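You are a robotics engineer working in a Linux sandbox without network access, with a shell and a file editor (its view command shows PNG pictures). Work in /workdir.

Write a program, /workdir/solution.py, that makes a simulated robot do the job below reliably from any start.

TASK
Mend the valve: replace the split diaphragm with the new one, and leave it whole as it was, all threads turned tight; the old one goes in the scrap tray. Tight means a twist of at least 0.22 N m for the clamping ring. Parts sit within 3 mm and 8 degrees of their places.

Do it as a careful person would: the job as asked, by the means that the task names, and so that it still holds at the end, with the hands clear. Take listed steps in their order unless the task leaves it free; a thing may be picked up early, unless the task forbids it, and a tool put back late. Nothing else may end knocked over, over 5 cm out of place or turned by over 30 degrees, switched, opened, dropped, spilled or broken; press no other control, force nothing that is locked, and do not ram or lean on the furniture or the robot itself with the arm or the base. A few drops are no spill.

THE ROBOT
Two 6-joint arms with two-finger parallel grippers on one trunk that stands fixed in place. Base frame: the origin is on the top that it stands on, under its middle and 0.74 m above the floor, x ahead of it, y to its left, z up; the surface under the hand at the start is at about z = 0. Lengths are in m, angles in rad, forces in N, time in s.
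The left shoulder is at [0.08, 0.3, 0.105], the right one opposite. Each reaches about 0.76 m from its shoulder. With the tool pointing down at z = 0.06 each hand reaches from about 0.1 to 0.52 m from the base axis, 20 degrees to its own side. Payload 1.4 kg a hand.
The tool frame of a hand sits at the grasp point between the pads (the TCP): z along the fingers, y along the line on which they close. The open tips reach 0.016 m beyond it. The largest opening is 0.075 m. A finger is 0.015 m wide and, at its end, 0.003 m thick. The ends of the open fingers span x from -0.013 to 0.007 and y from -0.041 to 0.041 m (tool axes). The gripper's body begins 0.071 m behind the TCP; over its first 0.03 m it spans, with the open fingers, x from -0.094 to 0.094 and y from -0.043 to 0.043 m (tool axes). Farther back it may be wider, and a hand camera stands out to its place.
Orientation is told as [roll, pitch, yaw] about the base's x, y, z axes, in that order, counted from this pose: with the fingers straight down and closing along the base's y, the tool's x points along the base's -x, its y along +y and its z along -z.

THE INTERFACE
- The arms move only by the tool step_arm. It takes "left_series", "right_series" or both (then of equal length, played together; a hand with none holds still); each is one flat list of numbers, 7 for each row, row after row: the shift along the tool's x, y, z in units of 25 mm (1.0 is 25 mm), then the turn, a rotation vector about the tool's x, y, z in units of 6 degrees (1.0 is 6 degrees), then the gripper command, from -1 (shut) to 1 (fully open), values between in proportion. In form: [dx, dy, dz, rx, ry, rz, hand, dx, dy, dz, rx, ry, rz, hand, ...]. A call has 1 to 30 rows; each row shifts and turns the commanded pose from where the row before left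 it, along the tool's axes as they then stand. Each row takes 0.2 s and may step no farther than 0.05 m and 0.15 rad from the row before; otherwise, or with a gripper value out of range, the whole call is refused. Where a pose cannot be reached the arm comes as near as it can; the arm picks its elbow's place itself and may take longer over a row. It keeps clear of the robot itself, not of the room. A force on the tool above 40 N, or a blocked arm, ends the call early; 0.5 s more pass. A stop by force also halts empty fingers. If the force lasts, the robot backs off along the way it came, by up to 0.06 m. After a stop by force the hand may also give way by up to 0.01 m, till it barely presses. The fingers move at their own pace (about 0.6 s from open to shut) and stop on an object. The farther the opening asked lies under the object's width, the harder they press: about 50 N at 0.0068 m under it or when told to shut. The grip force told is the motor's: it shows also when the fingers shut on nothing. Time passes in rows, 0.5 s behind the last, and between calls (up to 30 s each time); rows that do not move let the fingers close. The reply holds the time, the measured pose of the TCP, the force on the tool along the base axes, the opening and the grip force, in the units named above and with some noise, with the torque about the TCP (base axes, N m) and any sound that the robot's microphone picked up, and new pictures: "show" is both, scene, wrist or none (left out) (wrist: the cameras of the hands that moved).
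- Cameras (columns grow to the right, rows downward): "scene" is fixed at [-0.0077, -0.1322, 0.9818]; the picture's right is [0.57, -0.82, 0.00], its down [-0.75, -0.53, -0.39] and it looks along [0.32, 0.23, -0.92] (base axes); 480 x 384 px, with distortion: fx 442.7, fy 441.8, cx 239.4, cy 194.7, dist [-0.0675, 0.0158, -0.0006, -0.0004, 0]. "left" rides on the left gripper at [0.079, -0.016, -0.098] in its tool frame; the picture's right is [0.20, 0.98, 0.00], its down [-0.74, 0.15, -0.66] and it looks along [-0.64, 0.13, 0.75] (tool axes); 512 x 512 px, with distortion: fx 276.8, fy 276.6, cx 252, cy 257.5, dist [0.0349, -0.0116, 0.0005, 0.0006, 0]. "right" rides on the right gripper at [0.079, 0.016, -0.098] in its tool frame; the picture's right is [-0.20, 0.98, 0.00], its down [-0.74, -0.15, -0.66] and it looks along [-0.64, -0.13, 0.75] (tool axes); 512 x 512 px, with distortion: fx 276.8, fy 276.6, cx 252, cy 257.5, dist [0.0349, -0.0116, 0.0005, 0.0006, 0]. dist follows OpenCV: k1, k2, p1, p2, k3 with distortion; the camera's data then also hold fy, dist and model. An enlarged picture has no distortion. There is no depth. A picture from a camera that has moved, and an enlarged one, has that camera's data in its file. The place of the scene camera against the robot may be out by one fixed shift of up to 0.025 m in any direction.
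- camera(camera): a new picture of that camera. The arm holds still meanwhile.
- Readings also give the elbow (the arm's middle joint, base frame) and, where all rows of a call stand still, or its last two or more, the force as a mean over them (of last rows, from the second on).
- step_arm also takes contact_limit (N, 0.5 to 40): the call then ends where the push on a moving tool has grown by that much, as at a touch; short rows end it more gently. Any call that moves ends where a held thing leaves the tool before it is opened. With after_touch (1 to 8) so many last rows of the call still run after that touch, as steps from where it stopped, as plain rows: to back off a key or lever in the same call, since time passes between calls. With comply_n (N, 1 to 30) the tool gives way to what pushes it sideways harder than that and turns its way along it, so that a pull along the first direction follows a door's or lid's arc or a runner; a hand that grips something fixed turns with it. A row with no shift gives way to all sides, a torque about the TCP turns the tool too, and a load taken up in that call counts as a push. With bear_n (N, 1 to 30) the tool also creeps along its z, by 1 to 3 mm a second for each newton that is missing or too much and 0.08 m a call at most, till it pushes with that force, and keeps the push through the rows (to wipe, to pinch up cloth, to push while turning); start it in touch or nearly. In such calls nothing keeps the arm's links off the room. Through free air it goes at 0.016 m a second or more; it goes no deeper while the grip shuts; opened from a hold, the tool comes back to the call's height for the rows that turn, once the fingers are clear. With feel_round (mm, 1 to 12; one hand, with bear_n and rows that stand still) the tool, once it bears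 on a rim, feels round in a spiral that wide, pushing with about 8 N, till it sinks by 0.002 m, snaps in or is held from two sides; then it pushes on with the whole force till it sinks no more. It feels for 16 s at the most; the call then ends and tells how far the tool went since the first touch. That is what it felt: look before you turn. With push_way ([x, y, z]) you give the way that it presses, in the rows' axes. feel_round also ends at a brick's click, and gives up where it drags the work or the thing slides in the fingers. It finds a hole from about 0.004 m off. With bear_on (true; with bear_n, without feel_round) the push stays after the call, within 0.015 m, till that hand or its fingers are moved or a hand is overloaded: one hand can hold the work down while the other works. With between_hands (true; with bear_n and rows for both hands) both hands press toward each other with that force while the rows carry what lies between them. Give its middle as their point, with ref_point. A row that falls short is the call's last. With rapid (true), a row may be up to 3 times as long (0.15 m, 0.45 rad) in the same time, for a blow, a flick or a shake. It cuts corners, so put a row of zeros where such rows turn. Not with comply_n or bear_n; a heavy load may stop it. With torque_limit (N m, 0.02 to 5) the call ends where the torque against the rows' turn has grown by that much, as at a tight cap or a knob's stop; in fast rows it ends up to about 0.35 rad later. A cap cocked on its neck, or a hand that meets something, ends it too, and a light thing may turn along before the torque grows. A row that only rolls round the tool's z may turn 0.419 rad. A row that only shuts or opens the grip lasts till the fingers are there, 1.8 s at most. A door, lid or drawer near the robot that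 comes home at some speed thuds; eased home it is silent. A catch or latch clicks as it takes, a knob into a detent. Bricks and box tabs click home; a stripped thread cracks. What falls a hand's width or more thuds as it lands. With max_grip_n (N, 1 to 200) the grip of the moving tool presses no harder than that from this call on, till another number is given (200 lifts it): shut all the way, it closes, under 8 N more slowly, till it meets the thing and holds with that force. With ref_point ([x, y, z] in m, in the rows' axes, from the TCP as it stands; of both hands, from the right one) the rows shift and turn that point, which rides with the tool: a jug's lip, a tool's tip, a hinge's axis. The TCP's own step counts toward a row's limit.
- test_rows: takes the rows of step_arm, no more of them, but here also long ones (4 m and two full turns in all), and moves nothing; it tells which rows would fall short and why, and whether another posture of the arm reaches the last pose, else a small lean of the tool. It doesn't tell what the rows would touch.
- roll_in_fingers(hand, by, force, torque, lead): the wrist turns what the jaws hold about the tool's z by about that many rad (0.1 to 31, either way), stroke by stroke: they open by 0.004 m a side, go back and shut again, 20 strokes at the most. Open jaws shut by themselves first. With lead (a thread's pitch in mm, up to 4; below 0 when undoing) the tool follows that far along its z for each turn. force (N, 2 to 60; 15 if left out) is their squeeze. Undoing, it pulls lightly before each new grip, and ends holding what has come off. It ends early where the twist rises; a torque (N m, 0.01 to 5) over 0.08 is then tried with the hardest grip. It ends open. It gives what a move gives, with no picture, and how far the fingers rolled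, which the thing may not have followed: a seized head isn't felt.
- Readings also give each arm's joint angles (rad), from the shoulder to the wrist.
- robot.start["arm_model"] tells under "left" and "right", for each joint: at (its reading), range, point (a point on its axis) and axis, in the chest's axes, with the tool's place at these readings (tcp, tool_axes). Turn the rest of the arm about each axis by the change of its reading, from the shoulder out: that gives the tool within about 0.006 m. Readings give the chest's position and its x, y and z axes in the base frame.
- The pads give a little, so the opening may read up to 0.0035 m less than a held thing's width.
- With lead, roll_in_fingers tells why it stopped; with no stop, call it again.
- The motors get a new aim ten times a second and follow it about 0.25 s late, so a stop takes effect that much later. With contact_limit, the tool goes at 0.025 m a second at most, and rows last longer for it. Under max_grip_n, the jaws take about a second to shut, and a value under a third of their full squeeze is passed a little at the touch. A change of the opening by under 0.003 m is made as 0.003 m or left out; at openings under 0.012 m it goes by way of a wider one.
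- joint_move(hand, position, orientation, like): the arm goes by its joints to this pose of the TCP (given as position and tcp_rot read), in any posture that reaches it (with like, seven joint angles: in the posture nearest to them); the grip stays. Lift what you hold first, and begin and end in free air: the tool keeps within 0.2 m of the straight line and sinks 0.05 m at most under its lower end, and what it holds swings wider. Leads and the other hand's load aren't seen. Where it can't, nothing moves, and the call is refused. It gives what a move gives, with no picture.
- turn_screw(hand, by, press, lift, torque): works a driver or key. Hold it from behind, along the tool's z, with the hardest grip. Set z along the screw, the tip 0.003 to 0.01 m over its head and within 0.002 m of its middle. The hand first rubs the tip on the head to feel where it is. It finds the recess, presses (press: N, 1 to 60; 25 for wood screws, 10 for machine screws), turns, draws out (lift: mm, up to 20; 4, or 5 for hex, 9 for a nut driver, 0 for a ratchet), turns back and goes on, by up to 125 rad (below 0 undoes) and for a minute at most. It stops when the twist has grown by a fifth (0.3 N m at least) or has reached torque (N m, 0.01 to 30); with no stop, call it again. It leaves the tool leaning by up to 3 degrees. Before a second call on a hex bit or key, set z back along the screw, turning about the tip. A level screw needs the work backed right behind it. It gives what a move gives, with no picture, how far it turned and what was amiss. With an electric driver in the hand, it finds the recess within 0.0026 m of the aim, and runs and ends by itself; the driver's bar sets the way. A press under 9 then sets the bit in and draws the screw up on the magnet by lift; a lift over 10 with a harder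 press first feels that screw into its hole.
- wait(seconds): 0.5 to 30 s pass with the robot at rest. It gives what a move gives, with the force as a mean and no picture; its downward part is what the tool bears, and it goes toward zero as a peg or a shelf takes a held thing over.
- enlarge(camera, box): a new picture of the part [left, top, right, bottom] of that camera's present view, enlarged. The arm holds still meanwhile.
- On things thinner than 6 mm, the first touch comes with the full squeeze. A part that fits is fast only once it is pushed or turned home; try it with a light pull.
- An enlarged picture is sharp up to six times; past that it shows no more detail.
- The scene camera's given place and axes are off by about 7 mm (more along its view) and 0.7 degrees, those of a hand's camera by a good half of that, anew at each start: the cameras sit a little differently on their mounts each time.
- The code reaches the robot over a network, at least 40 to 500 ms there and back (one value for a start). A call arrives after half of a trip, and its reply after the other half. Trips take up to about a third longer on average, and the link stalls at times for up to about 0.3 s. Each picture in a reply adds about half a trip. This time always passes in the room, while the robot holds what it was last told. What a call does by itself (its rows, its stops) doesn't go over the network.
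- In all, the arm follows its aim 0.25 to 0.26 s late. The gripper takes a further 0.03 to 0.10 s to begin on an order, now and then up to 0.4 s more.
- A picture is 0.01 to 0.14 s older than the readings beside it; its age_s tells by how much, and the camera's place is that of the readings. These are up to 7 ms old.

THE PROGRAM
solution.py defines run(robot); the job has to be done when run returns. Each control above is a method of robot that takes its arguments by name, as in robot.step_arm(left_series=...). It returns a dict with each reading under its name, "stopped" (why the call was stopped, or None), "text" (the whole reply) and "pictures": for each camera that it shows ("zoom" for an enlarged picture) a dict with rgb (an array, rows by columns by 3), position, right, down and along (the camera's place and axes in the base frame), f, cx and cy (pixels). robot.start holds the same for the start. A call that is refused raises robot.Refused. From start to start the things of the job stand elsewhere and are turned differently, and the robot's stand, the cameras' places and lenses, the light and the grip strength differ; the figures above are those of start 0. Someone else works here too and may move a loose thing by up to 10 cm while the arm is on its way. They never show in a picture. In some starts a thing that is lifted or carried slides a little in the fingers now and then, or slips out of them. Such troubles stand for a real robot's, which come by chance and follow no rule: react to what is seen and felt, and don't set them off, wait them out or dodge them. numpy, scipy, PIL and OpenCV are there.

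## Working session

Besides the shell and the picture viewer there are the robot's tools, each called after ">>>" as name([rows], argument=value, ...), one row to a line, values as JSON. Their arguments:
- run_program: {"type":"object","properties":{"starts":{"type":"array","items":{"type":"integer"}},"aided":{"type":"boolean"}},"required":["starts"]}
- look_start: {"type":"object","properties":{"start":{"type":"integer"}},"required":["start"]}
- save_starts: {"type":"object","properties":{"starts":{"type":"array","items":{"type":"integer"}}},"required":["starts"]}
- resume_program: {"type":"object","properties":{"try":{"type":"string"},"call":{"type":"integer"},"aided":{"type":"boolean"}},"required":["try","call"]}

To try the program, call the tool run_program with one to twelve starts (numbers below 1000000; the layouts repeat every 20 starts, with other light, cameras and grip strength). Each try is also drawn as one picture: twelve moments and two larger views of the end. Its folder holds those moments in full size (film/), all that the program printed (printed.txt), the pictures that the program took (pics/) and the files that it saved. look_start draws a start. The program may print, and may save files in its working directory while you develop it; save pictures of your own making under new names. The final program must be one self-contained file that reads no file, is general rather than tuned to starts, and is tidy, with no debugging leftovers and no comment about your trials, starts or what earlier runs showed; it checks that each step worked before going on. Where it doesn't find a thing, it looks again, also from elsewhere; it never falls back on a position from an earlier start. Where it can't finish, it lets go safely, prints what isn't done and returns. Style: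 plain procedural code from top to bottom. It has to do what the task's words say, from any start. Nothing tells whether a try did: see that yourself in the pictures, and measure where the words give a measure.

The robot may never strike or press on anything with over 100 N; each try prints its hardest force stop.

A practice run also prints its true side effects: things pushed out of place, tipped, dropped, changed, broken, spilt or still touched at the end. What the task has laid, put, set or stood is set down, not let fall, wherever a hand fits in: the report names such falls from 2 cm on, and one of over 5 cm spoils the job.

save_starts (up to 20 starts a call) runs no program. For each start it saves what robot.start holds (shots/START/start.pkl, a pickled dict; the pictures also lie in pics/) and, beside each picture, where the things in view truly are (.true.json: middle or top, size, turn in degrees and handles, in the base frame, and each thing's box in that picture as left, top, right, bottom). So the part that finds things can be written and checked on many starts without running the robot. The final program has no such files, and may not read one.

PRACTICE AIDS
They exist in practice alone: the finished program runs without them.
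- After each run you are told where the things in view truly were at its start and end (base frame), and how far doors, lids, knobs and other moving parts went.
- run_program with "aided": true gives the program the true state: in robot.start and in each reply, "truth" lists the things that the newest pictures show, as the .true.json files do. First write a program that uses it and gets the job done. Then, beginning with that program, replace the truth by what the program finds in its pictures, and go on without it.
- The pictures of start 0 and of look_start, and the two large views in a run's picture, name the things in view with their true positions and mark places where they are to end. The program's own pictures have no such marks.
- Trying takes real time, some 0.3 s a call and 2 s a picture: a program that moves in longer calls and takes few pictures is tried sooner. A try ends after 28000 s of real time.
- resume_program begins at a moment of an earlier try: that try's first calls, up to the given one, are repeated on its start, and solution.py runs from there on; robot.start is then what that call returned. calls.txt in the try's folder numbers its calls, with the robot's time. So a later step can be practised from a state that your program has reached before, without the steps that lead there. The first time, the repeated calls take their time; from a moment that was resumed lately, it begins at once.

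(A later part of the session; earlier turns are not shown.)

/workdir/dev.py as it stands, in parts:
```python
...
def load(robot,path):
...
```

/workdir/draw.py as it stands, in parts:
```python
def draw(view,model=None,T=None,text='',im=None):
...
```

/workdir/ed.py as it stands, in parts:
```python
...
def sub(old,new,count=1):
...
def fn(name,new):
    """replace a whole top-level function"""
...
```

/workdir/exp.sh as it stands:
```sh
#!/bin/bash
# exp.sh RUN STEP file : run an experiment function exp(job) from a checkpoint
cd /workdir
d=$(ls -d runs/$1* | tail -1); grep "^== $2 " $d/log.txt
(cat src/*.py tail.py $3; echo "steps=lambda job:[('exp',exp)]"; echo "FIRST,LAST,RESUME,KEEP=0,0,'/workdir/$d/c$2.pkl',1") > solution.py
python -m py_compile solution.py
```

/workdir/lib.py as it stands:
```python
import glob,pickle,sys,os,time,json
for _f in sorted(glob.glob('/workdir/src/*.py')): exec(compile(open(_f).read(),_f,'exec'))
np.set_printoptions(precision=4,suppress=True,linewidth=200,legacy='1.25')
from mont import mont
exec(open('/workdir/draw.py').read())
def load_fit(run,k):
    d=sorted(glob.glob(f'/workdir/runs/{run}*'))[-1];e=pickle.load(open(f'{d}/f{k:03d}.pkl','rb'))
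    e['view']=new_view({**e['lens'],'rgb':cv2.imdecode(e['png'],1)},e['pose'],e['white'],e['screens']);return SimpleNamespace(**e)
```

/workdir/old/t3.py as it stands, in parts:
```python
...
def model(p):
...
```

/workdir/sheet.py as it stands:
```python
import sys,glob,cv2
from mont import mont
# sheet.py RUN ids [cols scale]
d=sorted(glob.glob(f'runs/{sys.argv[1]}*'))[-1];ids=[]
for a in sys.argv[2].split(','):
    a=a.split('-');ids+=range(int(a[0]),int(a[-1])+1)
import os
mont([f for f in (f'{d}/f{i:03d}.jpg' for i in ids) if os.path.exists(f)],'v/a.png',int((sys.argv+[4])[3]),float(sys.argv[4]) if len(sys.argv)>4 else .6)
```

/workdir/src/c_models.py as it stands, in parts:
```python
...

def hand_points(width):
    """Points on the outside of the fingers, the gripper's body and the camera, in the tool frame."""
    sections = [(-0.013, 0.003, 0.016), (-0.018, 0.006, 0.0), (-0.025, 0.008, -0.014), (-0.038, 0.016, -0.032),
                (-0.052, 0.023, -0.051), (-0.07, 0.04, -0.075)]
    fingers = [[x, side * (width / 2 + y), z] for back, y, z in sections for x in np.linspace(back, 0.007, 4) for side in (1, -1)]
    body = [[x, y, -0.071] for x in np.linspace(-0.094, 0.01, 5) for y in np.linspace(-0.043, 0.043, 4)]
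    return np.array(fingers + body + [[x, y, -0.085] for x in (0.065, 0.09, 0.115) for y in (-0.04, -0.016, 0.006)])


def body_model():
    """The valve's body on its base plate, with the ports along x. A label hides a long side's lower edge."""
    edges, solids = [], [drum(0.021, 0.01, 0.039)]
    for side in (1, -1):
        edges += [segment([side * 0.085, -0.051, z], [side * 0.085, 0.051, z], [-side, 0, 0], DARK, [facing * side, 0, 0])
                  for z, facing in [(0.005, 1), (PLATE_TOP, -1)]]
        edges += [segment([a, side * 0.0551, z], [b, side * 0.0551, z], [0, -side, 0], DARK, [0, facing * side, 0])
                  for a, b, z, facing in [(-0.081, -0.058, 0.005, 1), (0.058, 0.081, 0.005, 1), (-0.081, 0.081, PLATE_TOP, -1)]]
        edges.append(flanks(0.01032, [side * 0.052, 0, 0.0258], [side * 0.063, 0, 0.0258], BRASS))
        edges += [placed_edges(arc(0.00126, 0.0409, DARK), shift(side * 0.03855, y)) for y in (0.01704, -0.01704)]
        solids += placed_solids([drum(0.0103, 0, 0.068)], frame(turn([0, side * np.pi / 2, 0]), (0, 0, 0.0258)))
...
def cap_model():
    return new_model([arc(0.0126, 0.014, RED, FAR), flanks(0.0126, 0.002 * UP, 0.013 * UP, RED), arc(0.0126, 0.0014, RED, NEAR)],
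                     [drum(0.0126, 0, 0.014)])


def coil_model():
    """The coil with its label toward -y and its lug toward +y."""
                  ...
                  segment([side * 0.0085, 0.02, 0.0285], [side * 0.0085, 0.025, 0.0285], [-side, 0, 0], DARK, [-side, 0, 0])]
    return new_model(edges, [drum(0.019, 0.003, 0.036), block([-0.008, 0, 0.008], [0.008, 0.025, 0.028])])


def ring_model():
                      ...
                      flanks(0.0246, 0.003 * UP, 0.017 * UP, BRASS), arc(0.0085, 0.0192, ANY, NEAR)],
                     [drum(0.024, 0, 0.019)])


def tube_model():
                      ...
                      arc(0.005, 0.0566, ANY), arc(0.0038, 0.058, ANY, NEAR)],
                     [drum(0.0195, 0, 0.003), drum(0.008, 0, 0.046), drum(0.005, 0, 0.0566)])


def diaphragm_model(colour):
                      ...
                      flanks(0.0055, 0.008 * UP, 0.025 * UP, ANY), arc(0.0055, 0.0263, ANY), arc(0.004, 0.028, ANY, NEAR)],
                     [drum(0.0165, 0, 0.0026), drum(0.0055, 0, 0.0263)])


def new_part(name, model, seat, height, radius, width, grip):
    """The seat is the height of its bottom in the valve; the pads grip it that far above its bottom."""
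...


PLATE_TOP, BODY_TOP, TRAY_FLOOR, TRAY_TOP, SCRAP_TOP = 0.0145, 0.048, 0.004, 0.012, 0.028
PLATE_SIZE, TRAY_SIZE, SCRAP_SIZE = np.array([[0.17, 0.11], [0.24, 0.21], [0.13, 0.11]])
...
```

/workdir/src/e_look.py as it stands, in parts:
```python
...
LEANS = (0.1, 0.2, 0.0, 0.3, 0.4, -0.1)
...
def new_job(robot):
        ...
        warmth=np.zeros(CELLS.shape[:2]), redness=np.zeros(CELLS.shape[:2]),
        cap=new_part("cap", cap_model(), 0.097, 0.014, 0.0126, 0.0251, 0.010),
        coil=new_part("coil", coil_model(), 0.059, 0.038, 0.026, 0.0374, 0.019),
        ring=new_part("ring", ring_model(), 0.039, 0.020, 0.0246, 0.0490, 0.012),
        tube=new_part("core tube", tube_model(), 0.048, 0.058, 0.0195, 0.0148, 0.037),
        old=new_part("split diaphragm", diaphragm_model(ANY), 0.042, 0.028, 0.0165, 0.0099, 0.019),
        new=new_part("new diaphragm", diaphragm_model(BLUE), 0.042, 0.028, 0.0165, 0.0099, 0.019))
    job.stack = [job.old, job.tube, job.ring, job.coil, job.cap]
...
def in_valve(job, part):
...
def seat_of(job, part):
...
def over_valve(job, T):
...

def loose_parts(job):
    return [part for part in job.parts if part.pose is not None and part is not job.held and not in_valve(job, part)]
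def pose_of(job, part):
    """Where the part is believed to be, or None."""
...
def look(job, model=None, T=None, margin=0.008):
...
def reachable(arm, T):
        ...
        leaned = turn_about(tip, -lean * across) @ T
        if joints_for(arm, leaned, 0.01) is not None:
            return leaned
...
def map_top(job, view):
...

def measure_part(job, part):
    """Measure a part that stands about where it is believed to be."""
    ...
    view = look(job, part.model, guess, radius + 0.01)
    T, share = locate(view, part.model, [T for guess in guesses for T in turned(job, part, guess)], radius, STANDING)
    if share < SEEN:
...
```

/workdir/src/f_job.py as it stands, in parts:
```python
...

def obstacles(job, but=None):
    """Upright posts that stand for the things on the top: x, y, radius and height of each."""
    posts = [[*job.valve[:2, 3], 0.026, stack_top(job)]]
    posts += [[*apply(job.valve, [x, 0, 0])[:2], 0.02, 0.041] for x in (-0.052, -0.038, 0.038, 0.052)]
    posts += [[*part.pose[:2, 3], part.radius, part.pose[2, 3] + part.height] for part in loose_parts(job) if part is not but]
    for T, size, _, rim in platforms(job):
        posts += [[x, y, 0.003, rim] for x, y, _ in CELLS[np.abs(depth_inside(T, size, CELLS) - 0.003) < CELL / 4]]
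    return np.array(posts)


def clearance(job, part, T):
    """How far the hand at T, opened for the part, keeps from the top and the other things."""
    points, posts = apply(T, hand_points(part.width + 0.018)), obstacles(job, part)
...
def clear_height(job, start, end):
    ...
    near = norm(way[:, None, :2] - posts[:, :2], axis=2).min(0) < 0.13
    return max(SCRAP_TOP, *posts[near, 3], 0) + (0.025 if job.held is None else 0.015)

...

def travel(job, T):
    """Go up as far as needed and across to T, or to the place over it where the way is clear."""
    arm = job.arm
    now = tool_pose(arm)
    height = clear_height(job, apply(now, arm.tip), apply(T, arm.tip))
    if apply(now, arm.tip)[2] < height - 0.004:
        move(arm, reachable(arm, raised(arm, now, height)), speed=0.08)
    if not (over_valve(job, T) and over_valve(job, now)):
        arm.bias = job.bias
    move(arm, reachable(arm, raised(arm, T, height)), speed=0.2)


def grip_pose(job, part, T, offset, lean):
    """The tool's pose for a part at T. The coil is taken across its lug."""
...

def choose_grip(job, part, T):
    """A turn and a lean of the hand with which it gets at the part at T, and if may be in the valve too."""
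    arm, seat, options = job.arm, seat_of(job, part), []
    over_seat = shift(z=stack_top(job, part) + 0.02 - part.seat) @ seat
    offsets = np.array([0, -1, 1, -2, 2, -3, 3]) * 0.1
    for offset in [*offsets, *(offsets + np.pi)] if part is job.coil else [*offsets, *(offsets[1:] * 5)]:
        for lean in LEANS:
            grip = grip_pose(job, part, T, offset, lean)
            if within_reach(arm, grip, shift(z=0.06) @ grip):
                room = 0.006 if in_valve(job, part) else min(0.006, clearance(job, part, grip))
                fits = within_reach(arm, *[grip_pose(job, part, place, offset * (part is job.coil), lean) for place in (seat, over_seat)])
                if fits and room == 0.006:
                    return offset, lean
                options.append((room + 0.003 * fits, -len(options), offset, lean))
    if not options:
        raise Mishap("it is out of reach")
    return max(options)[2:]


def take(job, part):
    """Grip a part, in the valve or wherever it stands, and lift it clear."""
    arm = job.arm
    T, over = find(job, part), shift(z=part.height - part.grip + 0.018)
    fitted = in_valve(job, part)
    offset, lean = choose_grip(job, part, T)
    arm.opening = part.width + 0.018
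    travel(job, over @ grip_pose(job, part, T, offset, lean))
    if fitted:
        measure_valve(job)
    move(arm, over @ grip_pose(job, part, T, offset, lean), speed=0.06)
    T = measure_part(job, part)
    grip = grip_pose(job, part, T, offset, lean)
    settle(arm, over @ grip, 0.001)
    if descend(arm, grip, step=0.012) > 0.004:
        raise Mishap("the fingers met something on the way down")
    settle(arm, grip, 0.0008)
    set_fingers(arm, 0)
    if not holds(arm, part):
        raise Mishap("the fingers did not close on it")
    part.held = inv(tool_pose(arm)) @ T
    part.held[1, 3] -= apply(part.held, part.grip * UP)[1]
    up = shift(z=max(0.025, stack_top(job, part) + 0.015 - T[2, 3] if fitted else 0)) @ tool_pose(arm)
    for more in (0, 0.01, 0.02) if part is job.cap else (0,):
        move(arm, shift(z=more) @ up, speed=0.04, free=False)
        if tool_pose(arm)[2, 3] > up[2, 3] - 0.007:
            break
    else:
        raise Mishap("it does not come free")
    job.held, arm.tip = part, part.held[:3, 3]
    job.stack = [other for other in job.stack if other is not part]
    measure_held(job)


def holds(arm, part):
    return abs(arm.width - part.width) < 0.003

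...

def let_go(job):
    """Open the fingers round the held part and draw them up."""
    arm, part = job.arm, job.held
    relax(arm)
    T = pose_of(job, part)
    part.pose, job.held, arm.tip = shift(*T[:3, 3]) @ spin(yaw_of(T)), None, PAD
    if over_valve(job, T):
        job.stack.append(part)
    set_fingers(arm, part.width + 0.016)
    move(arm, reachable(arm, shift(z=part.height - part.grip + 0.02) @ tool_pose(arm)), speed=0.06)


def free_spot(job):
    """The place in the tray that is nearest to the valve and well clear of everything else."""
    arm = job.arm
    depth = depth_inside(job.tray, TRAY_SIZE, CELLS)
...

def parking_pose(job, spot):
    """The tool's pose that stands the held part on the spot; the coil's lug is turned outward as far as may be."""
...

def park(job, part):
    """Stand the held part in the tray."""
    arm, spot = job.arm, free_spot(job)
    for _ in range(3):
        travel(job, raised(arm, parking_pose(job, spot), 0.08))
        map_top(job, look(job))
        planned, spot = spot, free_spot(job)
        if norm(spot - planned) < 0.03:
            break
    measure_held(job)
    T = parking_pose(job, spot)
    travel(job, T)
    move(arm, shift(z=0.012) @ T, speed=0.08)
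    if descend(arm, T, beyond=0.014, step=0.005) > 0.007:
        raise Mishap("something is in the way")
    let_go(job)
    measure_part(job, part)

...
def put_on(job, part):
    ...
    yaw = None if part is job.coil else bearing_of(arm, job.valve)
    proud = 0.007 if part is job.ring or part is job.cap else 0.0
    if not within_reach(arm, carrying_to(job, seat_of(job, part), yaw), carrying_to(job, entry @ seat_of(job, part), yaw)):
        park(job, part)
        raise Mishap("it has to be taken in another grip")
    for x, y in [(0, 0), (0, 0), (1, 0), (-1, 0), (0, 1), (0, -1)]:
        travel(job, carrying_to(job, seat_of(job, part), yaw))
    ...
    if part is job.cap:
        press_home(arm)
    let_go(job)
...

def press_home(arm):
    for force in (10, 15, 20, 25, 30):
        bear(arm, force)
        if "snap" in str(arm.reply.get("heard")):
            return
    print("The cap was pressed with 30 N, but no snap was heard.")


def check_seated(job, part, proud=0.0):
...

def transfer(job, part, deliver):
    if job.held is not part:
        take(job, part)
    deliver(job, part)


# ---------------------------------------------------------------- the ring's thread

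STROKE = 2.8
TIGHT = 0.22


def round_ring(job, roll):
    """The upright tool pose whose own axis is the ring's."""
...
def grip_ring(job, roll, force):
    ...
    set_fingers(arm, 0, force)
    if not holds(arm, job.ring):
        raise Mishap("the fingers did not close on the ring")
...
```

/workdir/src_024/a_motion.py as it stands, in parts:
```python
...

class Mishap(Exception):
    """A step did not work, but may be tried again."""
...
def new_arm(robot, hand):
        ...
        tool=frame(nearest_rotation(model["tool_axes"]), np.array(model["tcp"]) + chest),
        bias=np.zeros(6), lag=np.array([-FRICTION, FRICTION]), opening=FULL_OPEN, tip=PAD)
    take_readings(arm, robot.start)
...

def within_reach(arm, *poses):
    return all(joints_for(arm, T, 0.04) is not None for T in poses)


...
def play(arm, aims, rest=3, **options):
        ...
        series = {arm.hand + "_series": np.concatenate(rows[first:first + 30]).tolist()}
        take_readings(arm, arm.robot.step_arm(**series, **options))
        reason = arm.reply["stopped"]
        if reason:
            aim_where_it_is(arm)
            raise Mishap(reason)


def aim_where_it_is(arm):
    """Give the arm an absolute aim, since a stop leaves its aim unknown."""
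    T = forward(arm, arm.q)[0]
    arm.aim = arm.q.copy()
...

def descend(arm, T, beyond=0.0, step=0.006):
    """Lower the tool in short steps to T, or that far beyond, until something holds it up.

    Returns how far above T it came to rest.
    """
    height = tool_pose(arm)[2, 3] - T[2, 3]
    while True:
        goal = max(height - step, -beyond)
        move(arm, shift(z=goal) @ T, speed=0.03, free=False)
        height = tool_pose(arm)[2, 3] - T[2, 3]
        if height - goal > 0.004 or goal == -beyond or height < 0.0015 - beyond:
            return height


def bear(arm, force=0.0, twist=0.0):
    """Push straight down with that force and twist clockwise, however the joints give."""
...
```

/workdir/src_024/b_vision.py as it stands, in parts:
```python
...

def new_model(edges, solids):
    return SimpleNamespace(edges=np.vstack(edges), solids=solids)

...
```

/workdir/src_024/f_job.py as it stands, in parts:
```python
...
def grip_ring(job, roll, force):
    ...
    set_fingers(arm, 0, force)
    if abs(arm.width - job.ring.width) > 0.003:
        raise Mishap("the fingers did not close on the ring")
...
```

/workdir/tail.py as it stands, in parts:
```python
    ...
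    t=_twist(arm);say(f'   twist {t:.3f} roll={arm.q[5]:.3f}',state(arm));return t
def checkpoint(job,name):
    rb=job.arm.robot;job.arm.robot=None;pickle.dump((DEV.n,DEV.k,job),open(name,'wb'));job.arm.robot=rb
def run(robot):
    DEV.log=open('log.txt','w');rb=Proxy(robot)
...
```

```bash
cd /workdir && cat > /tmp/e.py <<'EOF'
from ed import *
fn('hand_points','')
sub('''class Mishap(Exception):''','''class Mishap(Exception):''')
sub('''def within_reach(arm, *poses):
    return all(joints_for(arm, T, 0.04) is not None for T in poses)
''','''def hand_points(width):
    """Points on the outside of the fingertips (8), the fingers, the gripper's body and the camera, in the tool frame."""
    sections = [(-0.012, 0.003, 0.016), (-0.018, 0.006, 0.0), (-0.025, 0.008, -0.014), (-0.038, 0.016, -0.032),
                (-0.052, 0.023, -0.051), (-0.07, 0.04, -0.075)]
    fingers = [[x, side * (width / 2 + y), z] for back, y, z in sections for x in np.linspace(back, 0.007, 4) for side in (1, -1)]
    body = [[x, y, -0.06] for x in np.linspace(-0.1, -0.03, 4) for y in np.linspace(-0.04, 0.04, 4)]
    camera = [[x, y, z] for x, z in [(0.066, -0.11), (0.094, -0.085), (0.116, -0.111), (0.088, -0.136)] for y in (-0.04, -0.018, 0.004)]
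    return np.array(fingers + body + camera)


def within_reach(arm, *poses, margin=0.04):
    """Whether the arm reaches all the poses, with the hand clear of its own foot and shoulder."""
    for T in poses:
        points = apply(T, hand_points(0.06))
        crowded = norm(points[:, :2] - arm.points[0, :2], axis=1) < np.minimum(0.075, 1.1 * (0.235 - points[:, 2]))
        if crowded.any() or polar(arm, T[:3, 3])[0] < 0.115 or joints_for(arm, T, margin) is None:
            return False
    return True
''')
sub('''        if joints_for(arm, leaned, 0.01) is not None:''','''        if within_reach(arm, leaned, margin=0.01):''')
sub('''        take_readings(arm, arm.robot.step_arm(**series, **options))
        reason = arm.reply["stopped"]
        if reason:
            aim_where_it_is(arm)
            raise Mishap(reason)
''','''        try:
            take_readings(arm, arm.robot.step_arm(**series, **options))
            reason = arm.reply["stopped"] or ("out of reach" in arm.reply["text"] and "the arm fell short")
            arm.heard += str(arm.reply.get("heard", ""))
        except arm.robot.Refused as refusal:
            reason = str(refusal)
        if reason:
            aim_where_it_is(arm)
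            raise Mishap(reason)
''')
sub('''opening=FULL_OPEN, tip=PAD)''','''opening=FULL_OPEN, tip=PAD, heard="")''')
fn('descend','''
def descend(arm, T, beyond=0.0, step=0.006):
    """Lower the tool in short steps to T, or that far beyond, until something holds it up.

    Returns how far above T it came to rest.
    """
    goal = height = tool_pose(arm)[2, 3] - T[2, 3]
    while height > 0.002 - beyond and goal > -0.008 - beyond:
        goal -= np.clip(goal + beyond, 0.003, step)
        move(arm, shift(z=goal) @ T, speed=0.03, free=False)
        height = tool_pose(arm)[2, 3] - T[2, 3]
        if height - goal > 0.003 and arm.reply[arm.hand + "_mean force"][2] > 3.5:
            break
    return height
''')
fn('press_home','''
def press_home(arm):
    for force in (12, 16, 20, 25, 30):
        bear(arm, force)
        if "snap" in arm.heard:
            return
    print("The cap was pressed with 30 N, but no snap was heard.")
''')
sub('''    proud = 0.007 if part is job.ring or part is job.cap else 0.0
''','''    proud, arm.heard = 0.007 if part is job.ring or part is job.cap else 0.0, ""
''')
EOF
PYTHONPATH=. python /tmp/e.py; cat > /tmp/t.py <<'EOF'
import sys,re;sys.path.insert(0,'/workdir')
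from lib import *
job=pickle.load(open('/workdir/runs/020_start0/c6.pkl','rb'))[2];arm=job.arm
o=pickle.load(open(glob.glob('runs/030*/probe.pkl')[0],'rb'));gaps=[]
for b,z,roll,lean,rs,qs,text in o:
    m=re.search(r"short: row ([\d, ]+) \(row \d+: ([^;]*);",text)
    bad=rs[int(m[1].split(',')[0])-1] if m else 0
    ok=[r for r in rs if within_reach(arm,hand_pose(from_polar(arm,r,b,z),b+roll,lean))]
    if ok and m:
        gaps.append(round(min(ok)-bad,2))
        if min(ok)<=bad+.005: print(b,z,roll,lean,'bad',bad,'allowed',min(ok))
print(np.unique(gaps,return_counts=True))
for z in (.02,.05,.09,.13,.15):
    print(z,[(ro,l) for ro in (0,.5,1,1.5,-1) for l in (-.1,0,.1) if within_reach(arm,hand_pose(from_polar(arm,.135,0,z),ro,l))])
EOF
python /tmp/t.py
```

```text
0.0 0.015 0.5 0.9 bad 0.16999999999999987 allowed 0.16999999999999987
(array([0.  , 0.01, 0.02, 0.03, 0.04, 0.05, 0.06, 0.07, 0.08]), array([ 1,  1, 14, 25, 14,  8,  5,  7,  1]))
0.02 [(1, -0.1), (1, 0)]
0.05 [(1, -0.1), (1, 0)]
0.09 [(0, -0.1), (0.5, -0.1), (0.5, 0), (1, -0.1), (1, 0), (1, 0.1), (-1, -0.1), (-1, 0), (-1, 0.1)]
0.13 [(0, 0), (0, 0.1), (0.5, 0), (0.5, 0.1), (1, 0.1), (-1, 0.1)]
0.15 []
```

```bash
cd /workdir && cat > /tmp/e.py <<'EOF'
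from ed import *
sub("np.minimum(0.075, 1.1 * (0.235 - points[:, 2]))","np.minimum(0.077, 1.1 * (0.235 - points[:, 2]))")
fn('new_part','''
def new_part(name, model, seat, width, grip, lying=np.pi / 2):
    """The seat is the height of its bottom in the valve, and the pads grip it that far above its bottom.

    It can rest upright, lying at the given tilt and, where that is a quarter turn, upside down.
    """
    return SimpleNamespace(name=name, model=model, seat=seat, width=width, grip=grip, height=model.hull[:, 2].max(),
                           radius=norm(model.hull[:, :2], axis=1).max(), tilts=(0, lying, np.pi)[:3 if lying == np.pi / 2 else 2],
                           pose=None, held=None, yaw=0.0)
''')
sub('''def new_model(edges, solids):
    return SimpleNamespace(edges=np.vstack(edges), solids=solids)''','''def new_model(edges, solids, hull=()):
    return SimpleNamespace(edges=np.vstack(edges), solids=solids, hull=np.vstack([arc(r, z, ANY)[:, :3] for r, z in hull] or [UP]))''')
sub("[drum(0.0126, 0, 0.014)])","[drum(0.0126, 0, 0.014)], [(0.0126,0),(0.0126,0.014)])")
sub("block([-0.008, 0, 0.008], [0.008, 0.025, 0.028])])","block([-0.008, 0, 0.008], [0.008, 0.025, 0.028])], [(0.019,0),(0.019,0.038)])")
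sub("[drum(0.024, 0, 0.019)])","[drum(0.024, 0, 0.019)], [(0.0246,0),(0.0246,0.02)])")
sub("drum(0.005, 0, 0.0566)])","drum(0.005, 0, 0.0566)], [(0.0195,0),(0.0195,0.003),(0.008,0.046),(0.005,0.0566),(0.004,0.058)])")
sub("drum(0.0055, 0, 0.0263)])","drum(0.0055, 0, 0.0263)], [(0.0165,0),(0.0165,0.0026),(0.0055,0.0263),(0.004,0.028)])")
sub('''        cap=new_part("cap", cap_model(), 0.097, 0.014, 0.0126, 0.0251, 0.010),
        coil=new_part("coil", coil_model(), 0.059, 0.038, 0.026, 0.0374, 0.019),
        ring=new_part("ring", ring_model(), 0.039, 0.020, 0.0246, 0.0490, 0.012),
        tube=new_part("core tube", tube_model(), 0.048, 0.058, 0.0195, 0.0148, 0.037),
        old=new_part("split diaphragm", diaphragm_model(ANY), 0.042, 0.028, 0.0165, 0.0099, 0.019),
        new=new_part("new diaphragm", diaphragm_model(BLUE), 0.042, 0.028, 0.0165, 0.0099, 0.019))''',
'''        cap=new_part("cap", cap_model(), 0.097, 0.0251, 0.010),
        coil=new_part("coil", coil_model(), 0.059, 0.0374, 0.019),
        ring=new_part("ring", ring_model(), 0.039, 0.0490, 0.012),
        tube=new_part("core tube", tube_model(), 0.048, 0.0148, 0.037, 1.83),
        old=new_part("split diaphragm", diaphragm_model(ANY), 0.042, 0.0099, 0.019, 2.0),
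        new=new_part("new diaphragm", diaphragm_model(BLUE), 0.042, 0.0099, 0.019, 2.0))''')
sub('''def loose_parts(job):''','''def upright(T):
    return tilt_of(T) < 0.6


def middle_of(part, T):
    return apply(T, part.height / 2 * UP)


def resting(part, T, point):
    """The pose T, shifted so that the part's middle is over the point and its lowest spot as high as the point."""
    return shift(*(point - np.r_[middle_of(part, T)[:2], apply(T, part.model.hull)[:, 2].min()])) @ T


def loose_parts(job):''')
fn('obstacles','''
def obstacles(job, but=None):
    """Upright posts that stand for the things on the top: x, y, radius and height of each."""
    posts = [[*job.valve[:2, 3], 0.026, stack_top(job)]]
    posts += [[*apply(job.valve, [x, 0, 0])[:2], 0.02, 0.041] for x in (-0.052, -0.038, 0.038, 0.052)]
    for part in loose_parts(job):
        points, middle = apply(part.pose, part.model.hull), middle_of(part, part.pose)[:2]
        posts += [[*middle, norm(points[:, :2] - middle, axis=1).max(), points[:, 2].max()]] * (part is not but)
    for T, size, _, rim in platforms(job):
        posts += [[x, y, 0.003, rim] for x, y, _ in CELLS[np.abs(depth_inside(T, size, CELLS) - 0.003) < CELL / 4]]
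    return np.array(posts)
''')
fn('clearance','''
def clearance(part, T, posts, floor):
    """How far the hand at T, opened for the part, keeps from the posts and, but for its fingertips, from the floor."""
    points = apply(T, hand_points(part.width + 0.018))
    beside = norm(points[:, None, :2] - posts[:, :2], axis=2) - posts[:, 2]
    return min(np.maximum(beside, points[:, 2:] - posts[:, 3]).min(), points[16:, 2].min() - floor + 0.002)
''')
sub('''    return max(SCRAP_TOP, *posts[near, 3], 0) + (0.025 if job.held is None else 0.015)''',
'''    cramped = min(polar(arm, start)[0], polar(arm, end)[0]) < 0.18
    return max(0.085 if cramped else SCRAP_TOP, *posts[near, 3], 0) + (0.025 if job.held is None else 0.015)''')
fn('raised','''
def raised(job, T, height):
    """The pose T, raised until the pads or what they hold, and the rest of the hand, are at that height."""
    points = np.vstack([PAD, hand_points(0.05)[16:]] + ([] if job.held is None else [apply(job.held.held, job.held.model.hull)]))
    return shift(z=max(0, height - apply(T, points)[:, 2].min())) @ T
''')
fn('travel','''
def travel(job, T):
    """Go up as far as needed and across to T, or to the place over it where the way is clear."""
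    arm = job.arm
    now = tool_pose(arm)
    height = clear_height(job, apply(now, arm.tip), apply(T, arm.tip))
    if raised(job, now, height)[2, 3] > now[2, 3] + 0.004:
        move(arm, reachable(arm, raised(job, now, height)), speed=0.08)
    if not (over_valve(job, T) and over_valve(job, now)):
        arm.bias = job.bias
    move(arm, reachable(arm, raised(job, T, height)), speed=0.2)
''')
fn('grip_pose','''
def backward_tilt(T, yaw):
    """How far the z axis of T is tipped back from upright, as seen from the side of a hand with that yaw."""
    return np.arctan2(-T[0, 2] * np.cos(yaw) - T[1, 2] * np.sin(yaw), T[2, 2])


def grip_pose(job, part, T, offset, lean):
    """The tool's pose for a part at T. A lying part is taken along its axis and the coil across its lug."""
    if abs(T[2, 2]) < 0.8:
        yaw = np.arctan2(-T[1, 2], -T[0, 2])
    else:
        yaw = yaw_of(T) + np.pi / 2 if part is job.coil else bearing_of(job.arm, T)
    grip = hand_pose(apply(T, (part.grip if T[2, 2] > -0.8 else part.height - part.grip) * UP), yaw + offset, lean)
    spare = apply(grip, hand_points(0))[:, 2][:8].min() - apply(T, part.model.hull)[:, 2].min()
    return shift(z=max(0, 0.001 - spare)) @ grip


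def grip_options(job, part, T):
    """Turns and leans of the hand, the better ones first. For a fallen part they lean as far as may be."""
    small = np.array([0, -1, 1, -2, 2, -3, 3]) * 0.1
    offsets = [*small, *(small + np.pi)] if part is job.coil else [*small, *(small[1:] * 5)]
    if upright(T):
        return [(offset, lean) for offset in offsets for lean in LEANS]
    if T[2, 2] < -0.8:
        return [(offset, sign * lean) for lean in np.arange(0.9, 0.3, -0.1) for sign in (1, -1) for offset in offsets]
    return [option for lean in np.arange(0.9, -0.4, -0.1) for option in [(0, lean), (np.pi, 0.2 - lean)]]
''')
fn('choose_grip','''
def choose_grip(job, part, T):
    """A turn and a lean of the hand with which it gets at the part at T, and if may be in the valve too."""
    arm, seat, posts, options = job.arm, seat_of(job, part), obstacles(job, part), []
    over_seat = shift(z=stack_top(job, part) + 0.02 - part.seat) @ seat
    for offset, lean in grip_options(job, part, T):
        grip = grip_pose(job, part, T, offset, lean)
        room = 1 if in_valve(job, part) else clearance(part, grip, posts, apply(T, part.model.hull)[:, 2].min())
        if within_reach(arm, grip, shift(z=0.045) @ grip):
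            fits = not upright(T) or within_reach(
                arm, *[grip_pose(job, part, place, offset * (part is job.coil), lean) for place in (seat, over_seat)])
            if fits and room > 0.006:
                return offset, lean
            options.append((min(room, 0.006) + 0.003 * fits, -len(options), offset, lean))
    if not options:
        raise Mishap("it is out of reach")
    return max(options)[2:]
''')
fn('take','''
def take(job, part):
    """Grip a part, in the valve or wherever it rests, and lift it clear."""
    arm = job.arm
    T = find(job, part)
    fitted, (offset, lean) = in_valve(job, part), choose_grip(job, part, T)
    grip = grip_pose(job, part, T, offset, lean)
    over = shift(z=apply(T, part.model.hull)[:, 2].max() + 0.018 - apply(grip, PAD)[2])
    arm.opening = part.width + (0.018 if upright(T) else 0.026)
    travel(job, over @ grip)
    if fitted:
        measure_valve(job)
    move(arm, over @ grip, speed=0.06)
    T = measure_part(job, part, again=True)
    grip = grip_pose(job, part, T, offset, lean)
    settle(arm, over @ grip, 0.001)
    if descend(arm, grip, step=0.012) > 0.004:
        raise Mishap("the fingers met something on the way down")
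    settle(arm, grip, 0.0008)
    set_fingers(arm, 0)
    if not holds(arm, part) or upright(T) and arm.width > part.width + 0.003:
        raise Mishap("the fingers did not close on it")
    part.held = inv(tool_pose(arm)) @ T
    part.held[1, 3] -= apply(part.held, part.grip * UP)[1]
    up = shift(z=max(0.025, stack_top(job, part) + 0.015 - T[2, 3] if fitted else 0)) @ tool_pose(arm)
    for more in (0, 0.01, 0.02) if part is job.cap else (0,):
        move(arm, shift(z=more) @ up, speed=0.04, free=False)
        if tool_pose(arm)[2, 3] > up[2, 3] - 0.008:
            break
    else:
        raise Mishap("it does not come free")
    job.held, arm.tip = part, part.held[:3, 3]
    job.stack = [other for other in job.stack if other is not part]
    measure_held(job)
''')
sub("    return abs(arm.width - part.width) < 0.003","    return arm.width > part.width - 0.003")
fn('let_go','''
def let_go(job):
    """Open the fingers round the held part and draw them up."""
    arm, part = job.arm, job.held
    relax(arm)
    T = pose_of(job, part)
    tilt = min(part.tilts, key=lambda tilt: abs(tilt - tilt_of(T)))
    righted = frame(turn(np.cross(UP, T[:3, 2]) / max(1e-6, np.sin(tilt_of(T))) * (tilt - tilt_of(T)))) @ T
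    part.pose = resting(part, righted, np.r_[middle_of(part, T)[:2], apply(T, part.model.hull)[:, 2].min()])
    job.held, arm.tip = None, PAD
    job.stack += [part] * bool(over_valve(job, T))
    set_fingers(arm, arm.width + 0.016)
    top = apply(part.pose, part.model.hull)[:, 2].max()
    move(arm, reachable(arm, raised(job, tool_pose(arm), top + 0.02)), speed=0.06)
''')
fn('free_spot','''
def free_spots(job):
    """Places in the tray that are clear of everything else, the roomier ones first."""
    depth = depth_inside(job.tray, TRAY_SIZE, CELLS)
    taken = cv2.morphologyEx(np.uint8((job.warmth < -0.9) & (depth > 0.015)), cv2.MORPH_OPEN, np.ones((3, 3)))
    room = cv2.distanceTransform(1 - taken, cv2.DIST_L2, 5) * CELL + 0.025
    for part in loose_parts(job):
        room = np.minimum(room, norm(CELLS[..., :2] - middle_of(part, part.pose)[:2], axis=2))
    distance = norm(CELLS[..., :2] - job.arm.points[0, :2], axis=2)
    away = norm(CELLS - job.valve[:3, 3], axis=2)
    worth = np.minimum(room, 0.085) + np.minimum(depth, 0.045) + 0.5 * np.minimum(away, 0.15) - 0.03 * away
    usable, spots = (depth > 0.03) & (room > 0.055) & (distance > 0.19) & (distance < 0.39), []
    while usable.any():
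        spots.append(CELLS[usable][worth[usable].argmax()])
        usable &= norm(CELLS - spots[-1], axis=2) > 0.03
    return [spot + TRAY_FLOOR * UP for spot in spots]
''')
fn('parking_pose','''
def parking_pose(job):
    """The tool's pose that sets the held part down in the tray: upright if the hand can lean that far, or else lying.

    The part is turned so that it is easy to take next time.
    """
    arm, part, posts, spots = job.arm, job.held, obstacles(job), free_spots(job)
    straight = hand_pose([0, 0, 0], 0, 0) @ part.held
    tilt = backward_tilt(straight, 0)
    side = np.sign(tilt) if abs(tilt) < 2.8 else np.sign(backward_tilt(tool_pose(arm) @ np.diag([-1, 1, -1, 1]), yaw_of(tool_pose(arm))))
    for rest, askew in [(rest, askew) for rest in part.tilts for askew in np.arange(0, 0.3 if rest else 0.5, 0.08)]:
        lean = wrap(side * (rest + askew) - tilt)
        pose = hand_pose([0, 0, 0], 0, lean) @ part.held
        if upright(pose):
            pose = turn_about(np.zeros(3), rotation_vector(Rotation.align_vectors([UP], [pose[:3, 2]])[0].as_matrix())) @ pose if askew == 0 else pose
        best = -yaw_of(grip_pose(job, part, pose, 0, 0)) if part is job.coil or 0 < rest < np.pi else 0
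        for spot in spots if abs(lean) < 1.1 else []:
            for roll in sorted([best, *np.arange(-2, 2.1, 0.4)], key=lambda roll: abs(wrap(roll - best))):
                T = resting(part, spin(polar(arm, spot)[1] + roll) @ pose, spot) @ inv(part.held)
                if clearance(part, T, posts, TRAY_FLOOR) > 0.006 and within_reach(arm, T, shift(z=0.045) @ T):
                    return T
    raise Mishap("there is no room in the tray")
''')
fn('park','''
def park(job, part):
    """Set the held part down in the tray."""
    arm, T = job.arm, parking_pose(job)
    for _ in range(3):
        travel(job, reachable(arm, raised(job, T, 0.07)))
        map_top(job, look(job))
        measure_held(job)
        planned, T = T, parking_pose(job)
        if norm(T[:3, 3] - planned[:3, 3]) < 0.03:
            break
    travel(job, T)
    move(arm, shift(z=0.015) @ T, speed=0.08)
    if descend(arm, T, beyond=0.014, step=0.005) > (0.009 if abs(T[2, 2]) > 0.9 else 0.016):
        raise Mishap("something is in the way")
    let_go(job)
''')
sub('''    if not within_reach(arm, carrying_to(job, seat_of(job, part), yaw), carrying_to(job, entry @ seat_of(job, part), yaw)):
        park(job, part)
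        raise Mishap("it has to be taken in another grip")
''','')
fn('transfer','''
def transfer(job, part, deliver):
    """Take a part and deliver it. One that has fallen, or is held the wrong way round, is stood in the tray first."""
    for _ in range(6):
        if job.held is not part:
            take(job, part)
        seat, yaw = seat_of(job, part), None if part is job.coil else bearing_of(job.arm, job.valve)
        poses = [carrying_to(job, shift(z=z) @ seat, yaw) for z in (0, stack_top(job) - part.seat + 0.005)]
        if deliver is discard or poses[0][2, 2] < -0.87 and (deliver is park or within_reach(job.arm, *poses, margin=0.02)):
            return deliver(job, part)
        park(job, part)
    raise Mishap("it could not be stood up")
''')
sub('''def measure_part(job, part):''','''def measure_part(job, part, again=False):''')
sub('''[T for guess in guesses for T in turned(job, part, guess)]''','''guesses if again else [T for guess in guesses for T in turned(job, part, guess)]''')
sub('''    if not holds(arm, job.ring):''','''    if abs(arm.width - job.ring.width) > 0.003:''')
sub('''def checkpoint(job,name):''','''def keep(job,part,T,name):
    view=look(job,part.model,T,0.02);DEV.k+=1
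    cv2.imwrite(f'f{DEV.k:03d}.jpg',draw(view,None,None,f'{DEV.k} {name}'))
    pickle.dump(dict(png=cv2.imencode('.png',view.lens['rgb'])[1],lens={a:b for a,b in view.lens.items() if a!='rgb'},white=DEV.job.white,pose=view.pose,screens=view.screens,T=T,guess=T,stage=name,by='keep',share=0,truth=dict(DEV.truth),valve=DEV.job.valve,mount=DEV.job.mount),open(f'f{DEV.k:03d}.pkl','wb'))
def refresh(job,rb):
    fresh=new_job(rb)
    for k,v in vars(fresh.arm).items(): vars(job.arm).setdefault(k,v)
    for k,v in vars(fresh).items(): vars(job).setdefault(k,v)
    for n in 'cap coil ring tube old new'.split():
        p=getattr(job,n);vars(p).update({k:v for k,v in vars(getattr(fresh,n)).items() if k not in('pose','held','yaw')})
        if np.isscalar(p.pose): p.pose=None
def checkpoint(job,name):''')
sub('''job.arm.robot=rb
    else:''','''job.arm.robot=rb;refresh(job,SimpleNamespace(start=pickle.load(open('/workdir/shots/0/start.pkl','rb'))))
    else:''')
EOF
PYTHONPATH=. python /tmp/e.py; cat > x1.py <<'EOF'
def attempt(job,name,step,*a): step(job,*a)
def exp(job):
    arm=job.arm
    spots=[(0.24,1.2),(0.33,1.0),(0.33,0.78),(0.26,0.9),(0.33,1.22)]
    for part,(r,b),h in zip((job.cap,job.coil,job.ring,job.tube,job.new),spots,(0.0146,0.02,0.0246,0.018,0.018)):
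        T=find(job,part)
        arm.opening=part.width+0.018
        posts=obstacles(job,part)
        opts=[grip_pose(job,part,T,o,l) for l in (0.9,0.8,0.7) for o in ((0,.2,-.2) if part is job.coil else (0,.5,-.5,1,-1))]
        g=[g for g in opts if within_reach(arm,g,shift(z=.05)@g) and clearance(part,g,posts,T[2,3])>0.003][0]
        travel(job,shift(z=0.05)@g);settle(arm,shift(z=0.05)@g);descend(arm,g);settle(arm,g,0.001);set_fingers(arm,0)
        part.held=inv(tool_pose(arm))@T;job.held=part
        move(arm,shift(z=0.05)@g)
        P=from_polar(arm,r,b,h);d=hand_pose(P,b-np.pi/2,-0.7)
        travel(job,hand_pose(P+0.1*UP,b,0))
        move(arm,shift(z=0.06)@d);descend(arm,d,beyond=0.006)
        let_go(job);T=part.pose;arm.opening=FULL_OPEN
        for roll in (-1.57,-0.8,0,0.8,1.57,2.0):
            H=hand_pose(P+0.06*UP,b+roll,0.1)
            if not within_reach(arm,H): continue
            move(arm,H);keep(job,part,T,part.name)
EOF
./exp.sh 023 12 x1.py
```

```text
== 12 new call 243 real 50
```

>>> resume_program(try="023_start0", call=243, aided=true)

```text
start 0: the program ran to its end; ended at 539 s after 16 calls; force stops 0; side effects: none; picture: runs/031_start0/film.png
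truly, at the start (base frame, m): returned valve body middle [0.198, 0.054, 0.024], turned -145.0 degrees; new diaphragm middle [0.281, 0.202, 0.019], turned 41.0 degrees; solenoid coil middle [0.2, 0.051, 0.077], turned -145.0 degrees; clamping ring middle [0.198, 0.054, 0.049], turned -145.0 degrees; coil cap middle [0.198, 0.054, 0.104], turned -145.0 degrees; scrap tray top [0.306, -0.139, 0.004], turned -61.0 degrees; valve repair tray middle [0.298, 0.293, 0.006], turned -94.0 degrees; scrap tray middle [0.306, -0.139, 0.014], turned -61.0 degrees; solenoid valve leaflet middle [0.603, 0.131, 0.133], turned -94.0 degrees
truly, at the end (base frame, m): returned valve body middle [0.198, 0.054, 0.024], turned -145.0 degrees; new diaphragm middle [0.281, 0.202, 0.019], turned 41.0 degrees; core tube middle [0.246, 0.376, 0.034], turned -63.0 degrees; solenoid coil middle [0.358, 0.249, 0.024], turned -100.0 degrees; clamping ring middle [0.314, 0.324, 0.015], turned -43.0 degrees; coil cap middle [0.241, 0.278, 0.012], turned -91.0 degrees; split diaphragm middle [0.282, -0.125, 0.018], turned -147.0 degrees; scrap tray top [0.306, -0.139, 0.004], turned -61.0 degrees; valve repair tray middle [0.298, 0.293, 0.006], turned -94.0 degrees; scrap tray middle [0.306, -0.139, 0.014], turned -61.0 degrees; solenoid valve leaflet middle [0.603, 0.131, 0.133], turned -94.0 degrees
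FAILED 0 exp Mishap('the arm fell short')
calls 259 real 8
```

```bash
cd /workdir && grep -h "PRINT\|heard\|reach" runs/031*/log.txt | cut -c1-200; python sheet.py 031 1-200 7 0.42
```

```text
    [258 step_arm] {'left hand out of reach, approached as far as the arm can': "row 1 (row 1: the arm would meet the robot's body; short by 0.004 m and 0.017 rad)"}
  PRINT 259 FAILED 0 exp Mishap('the arm fell short')
  PRINT 259 calls 259 real 8
```

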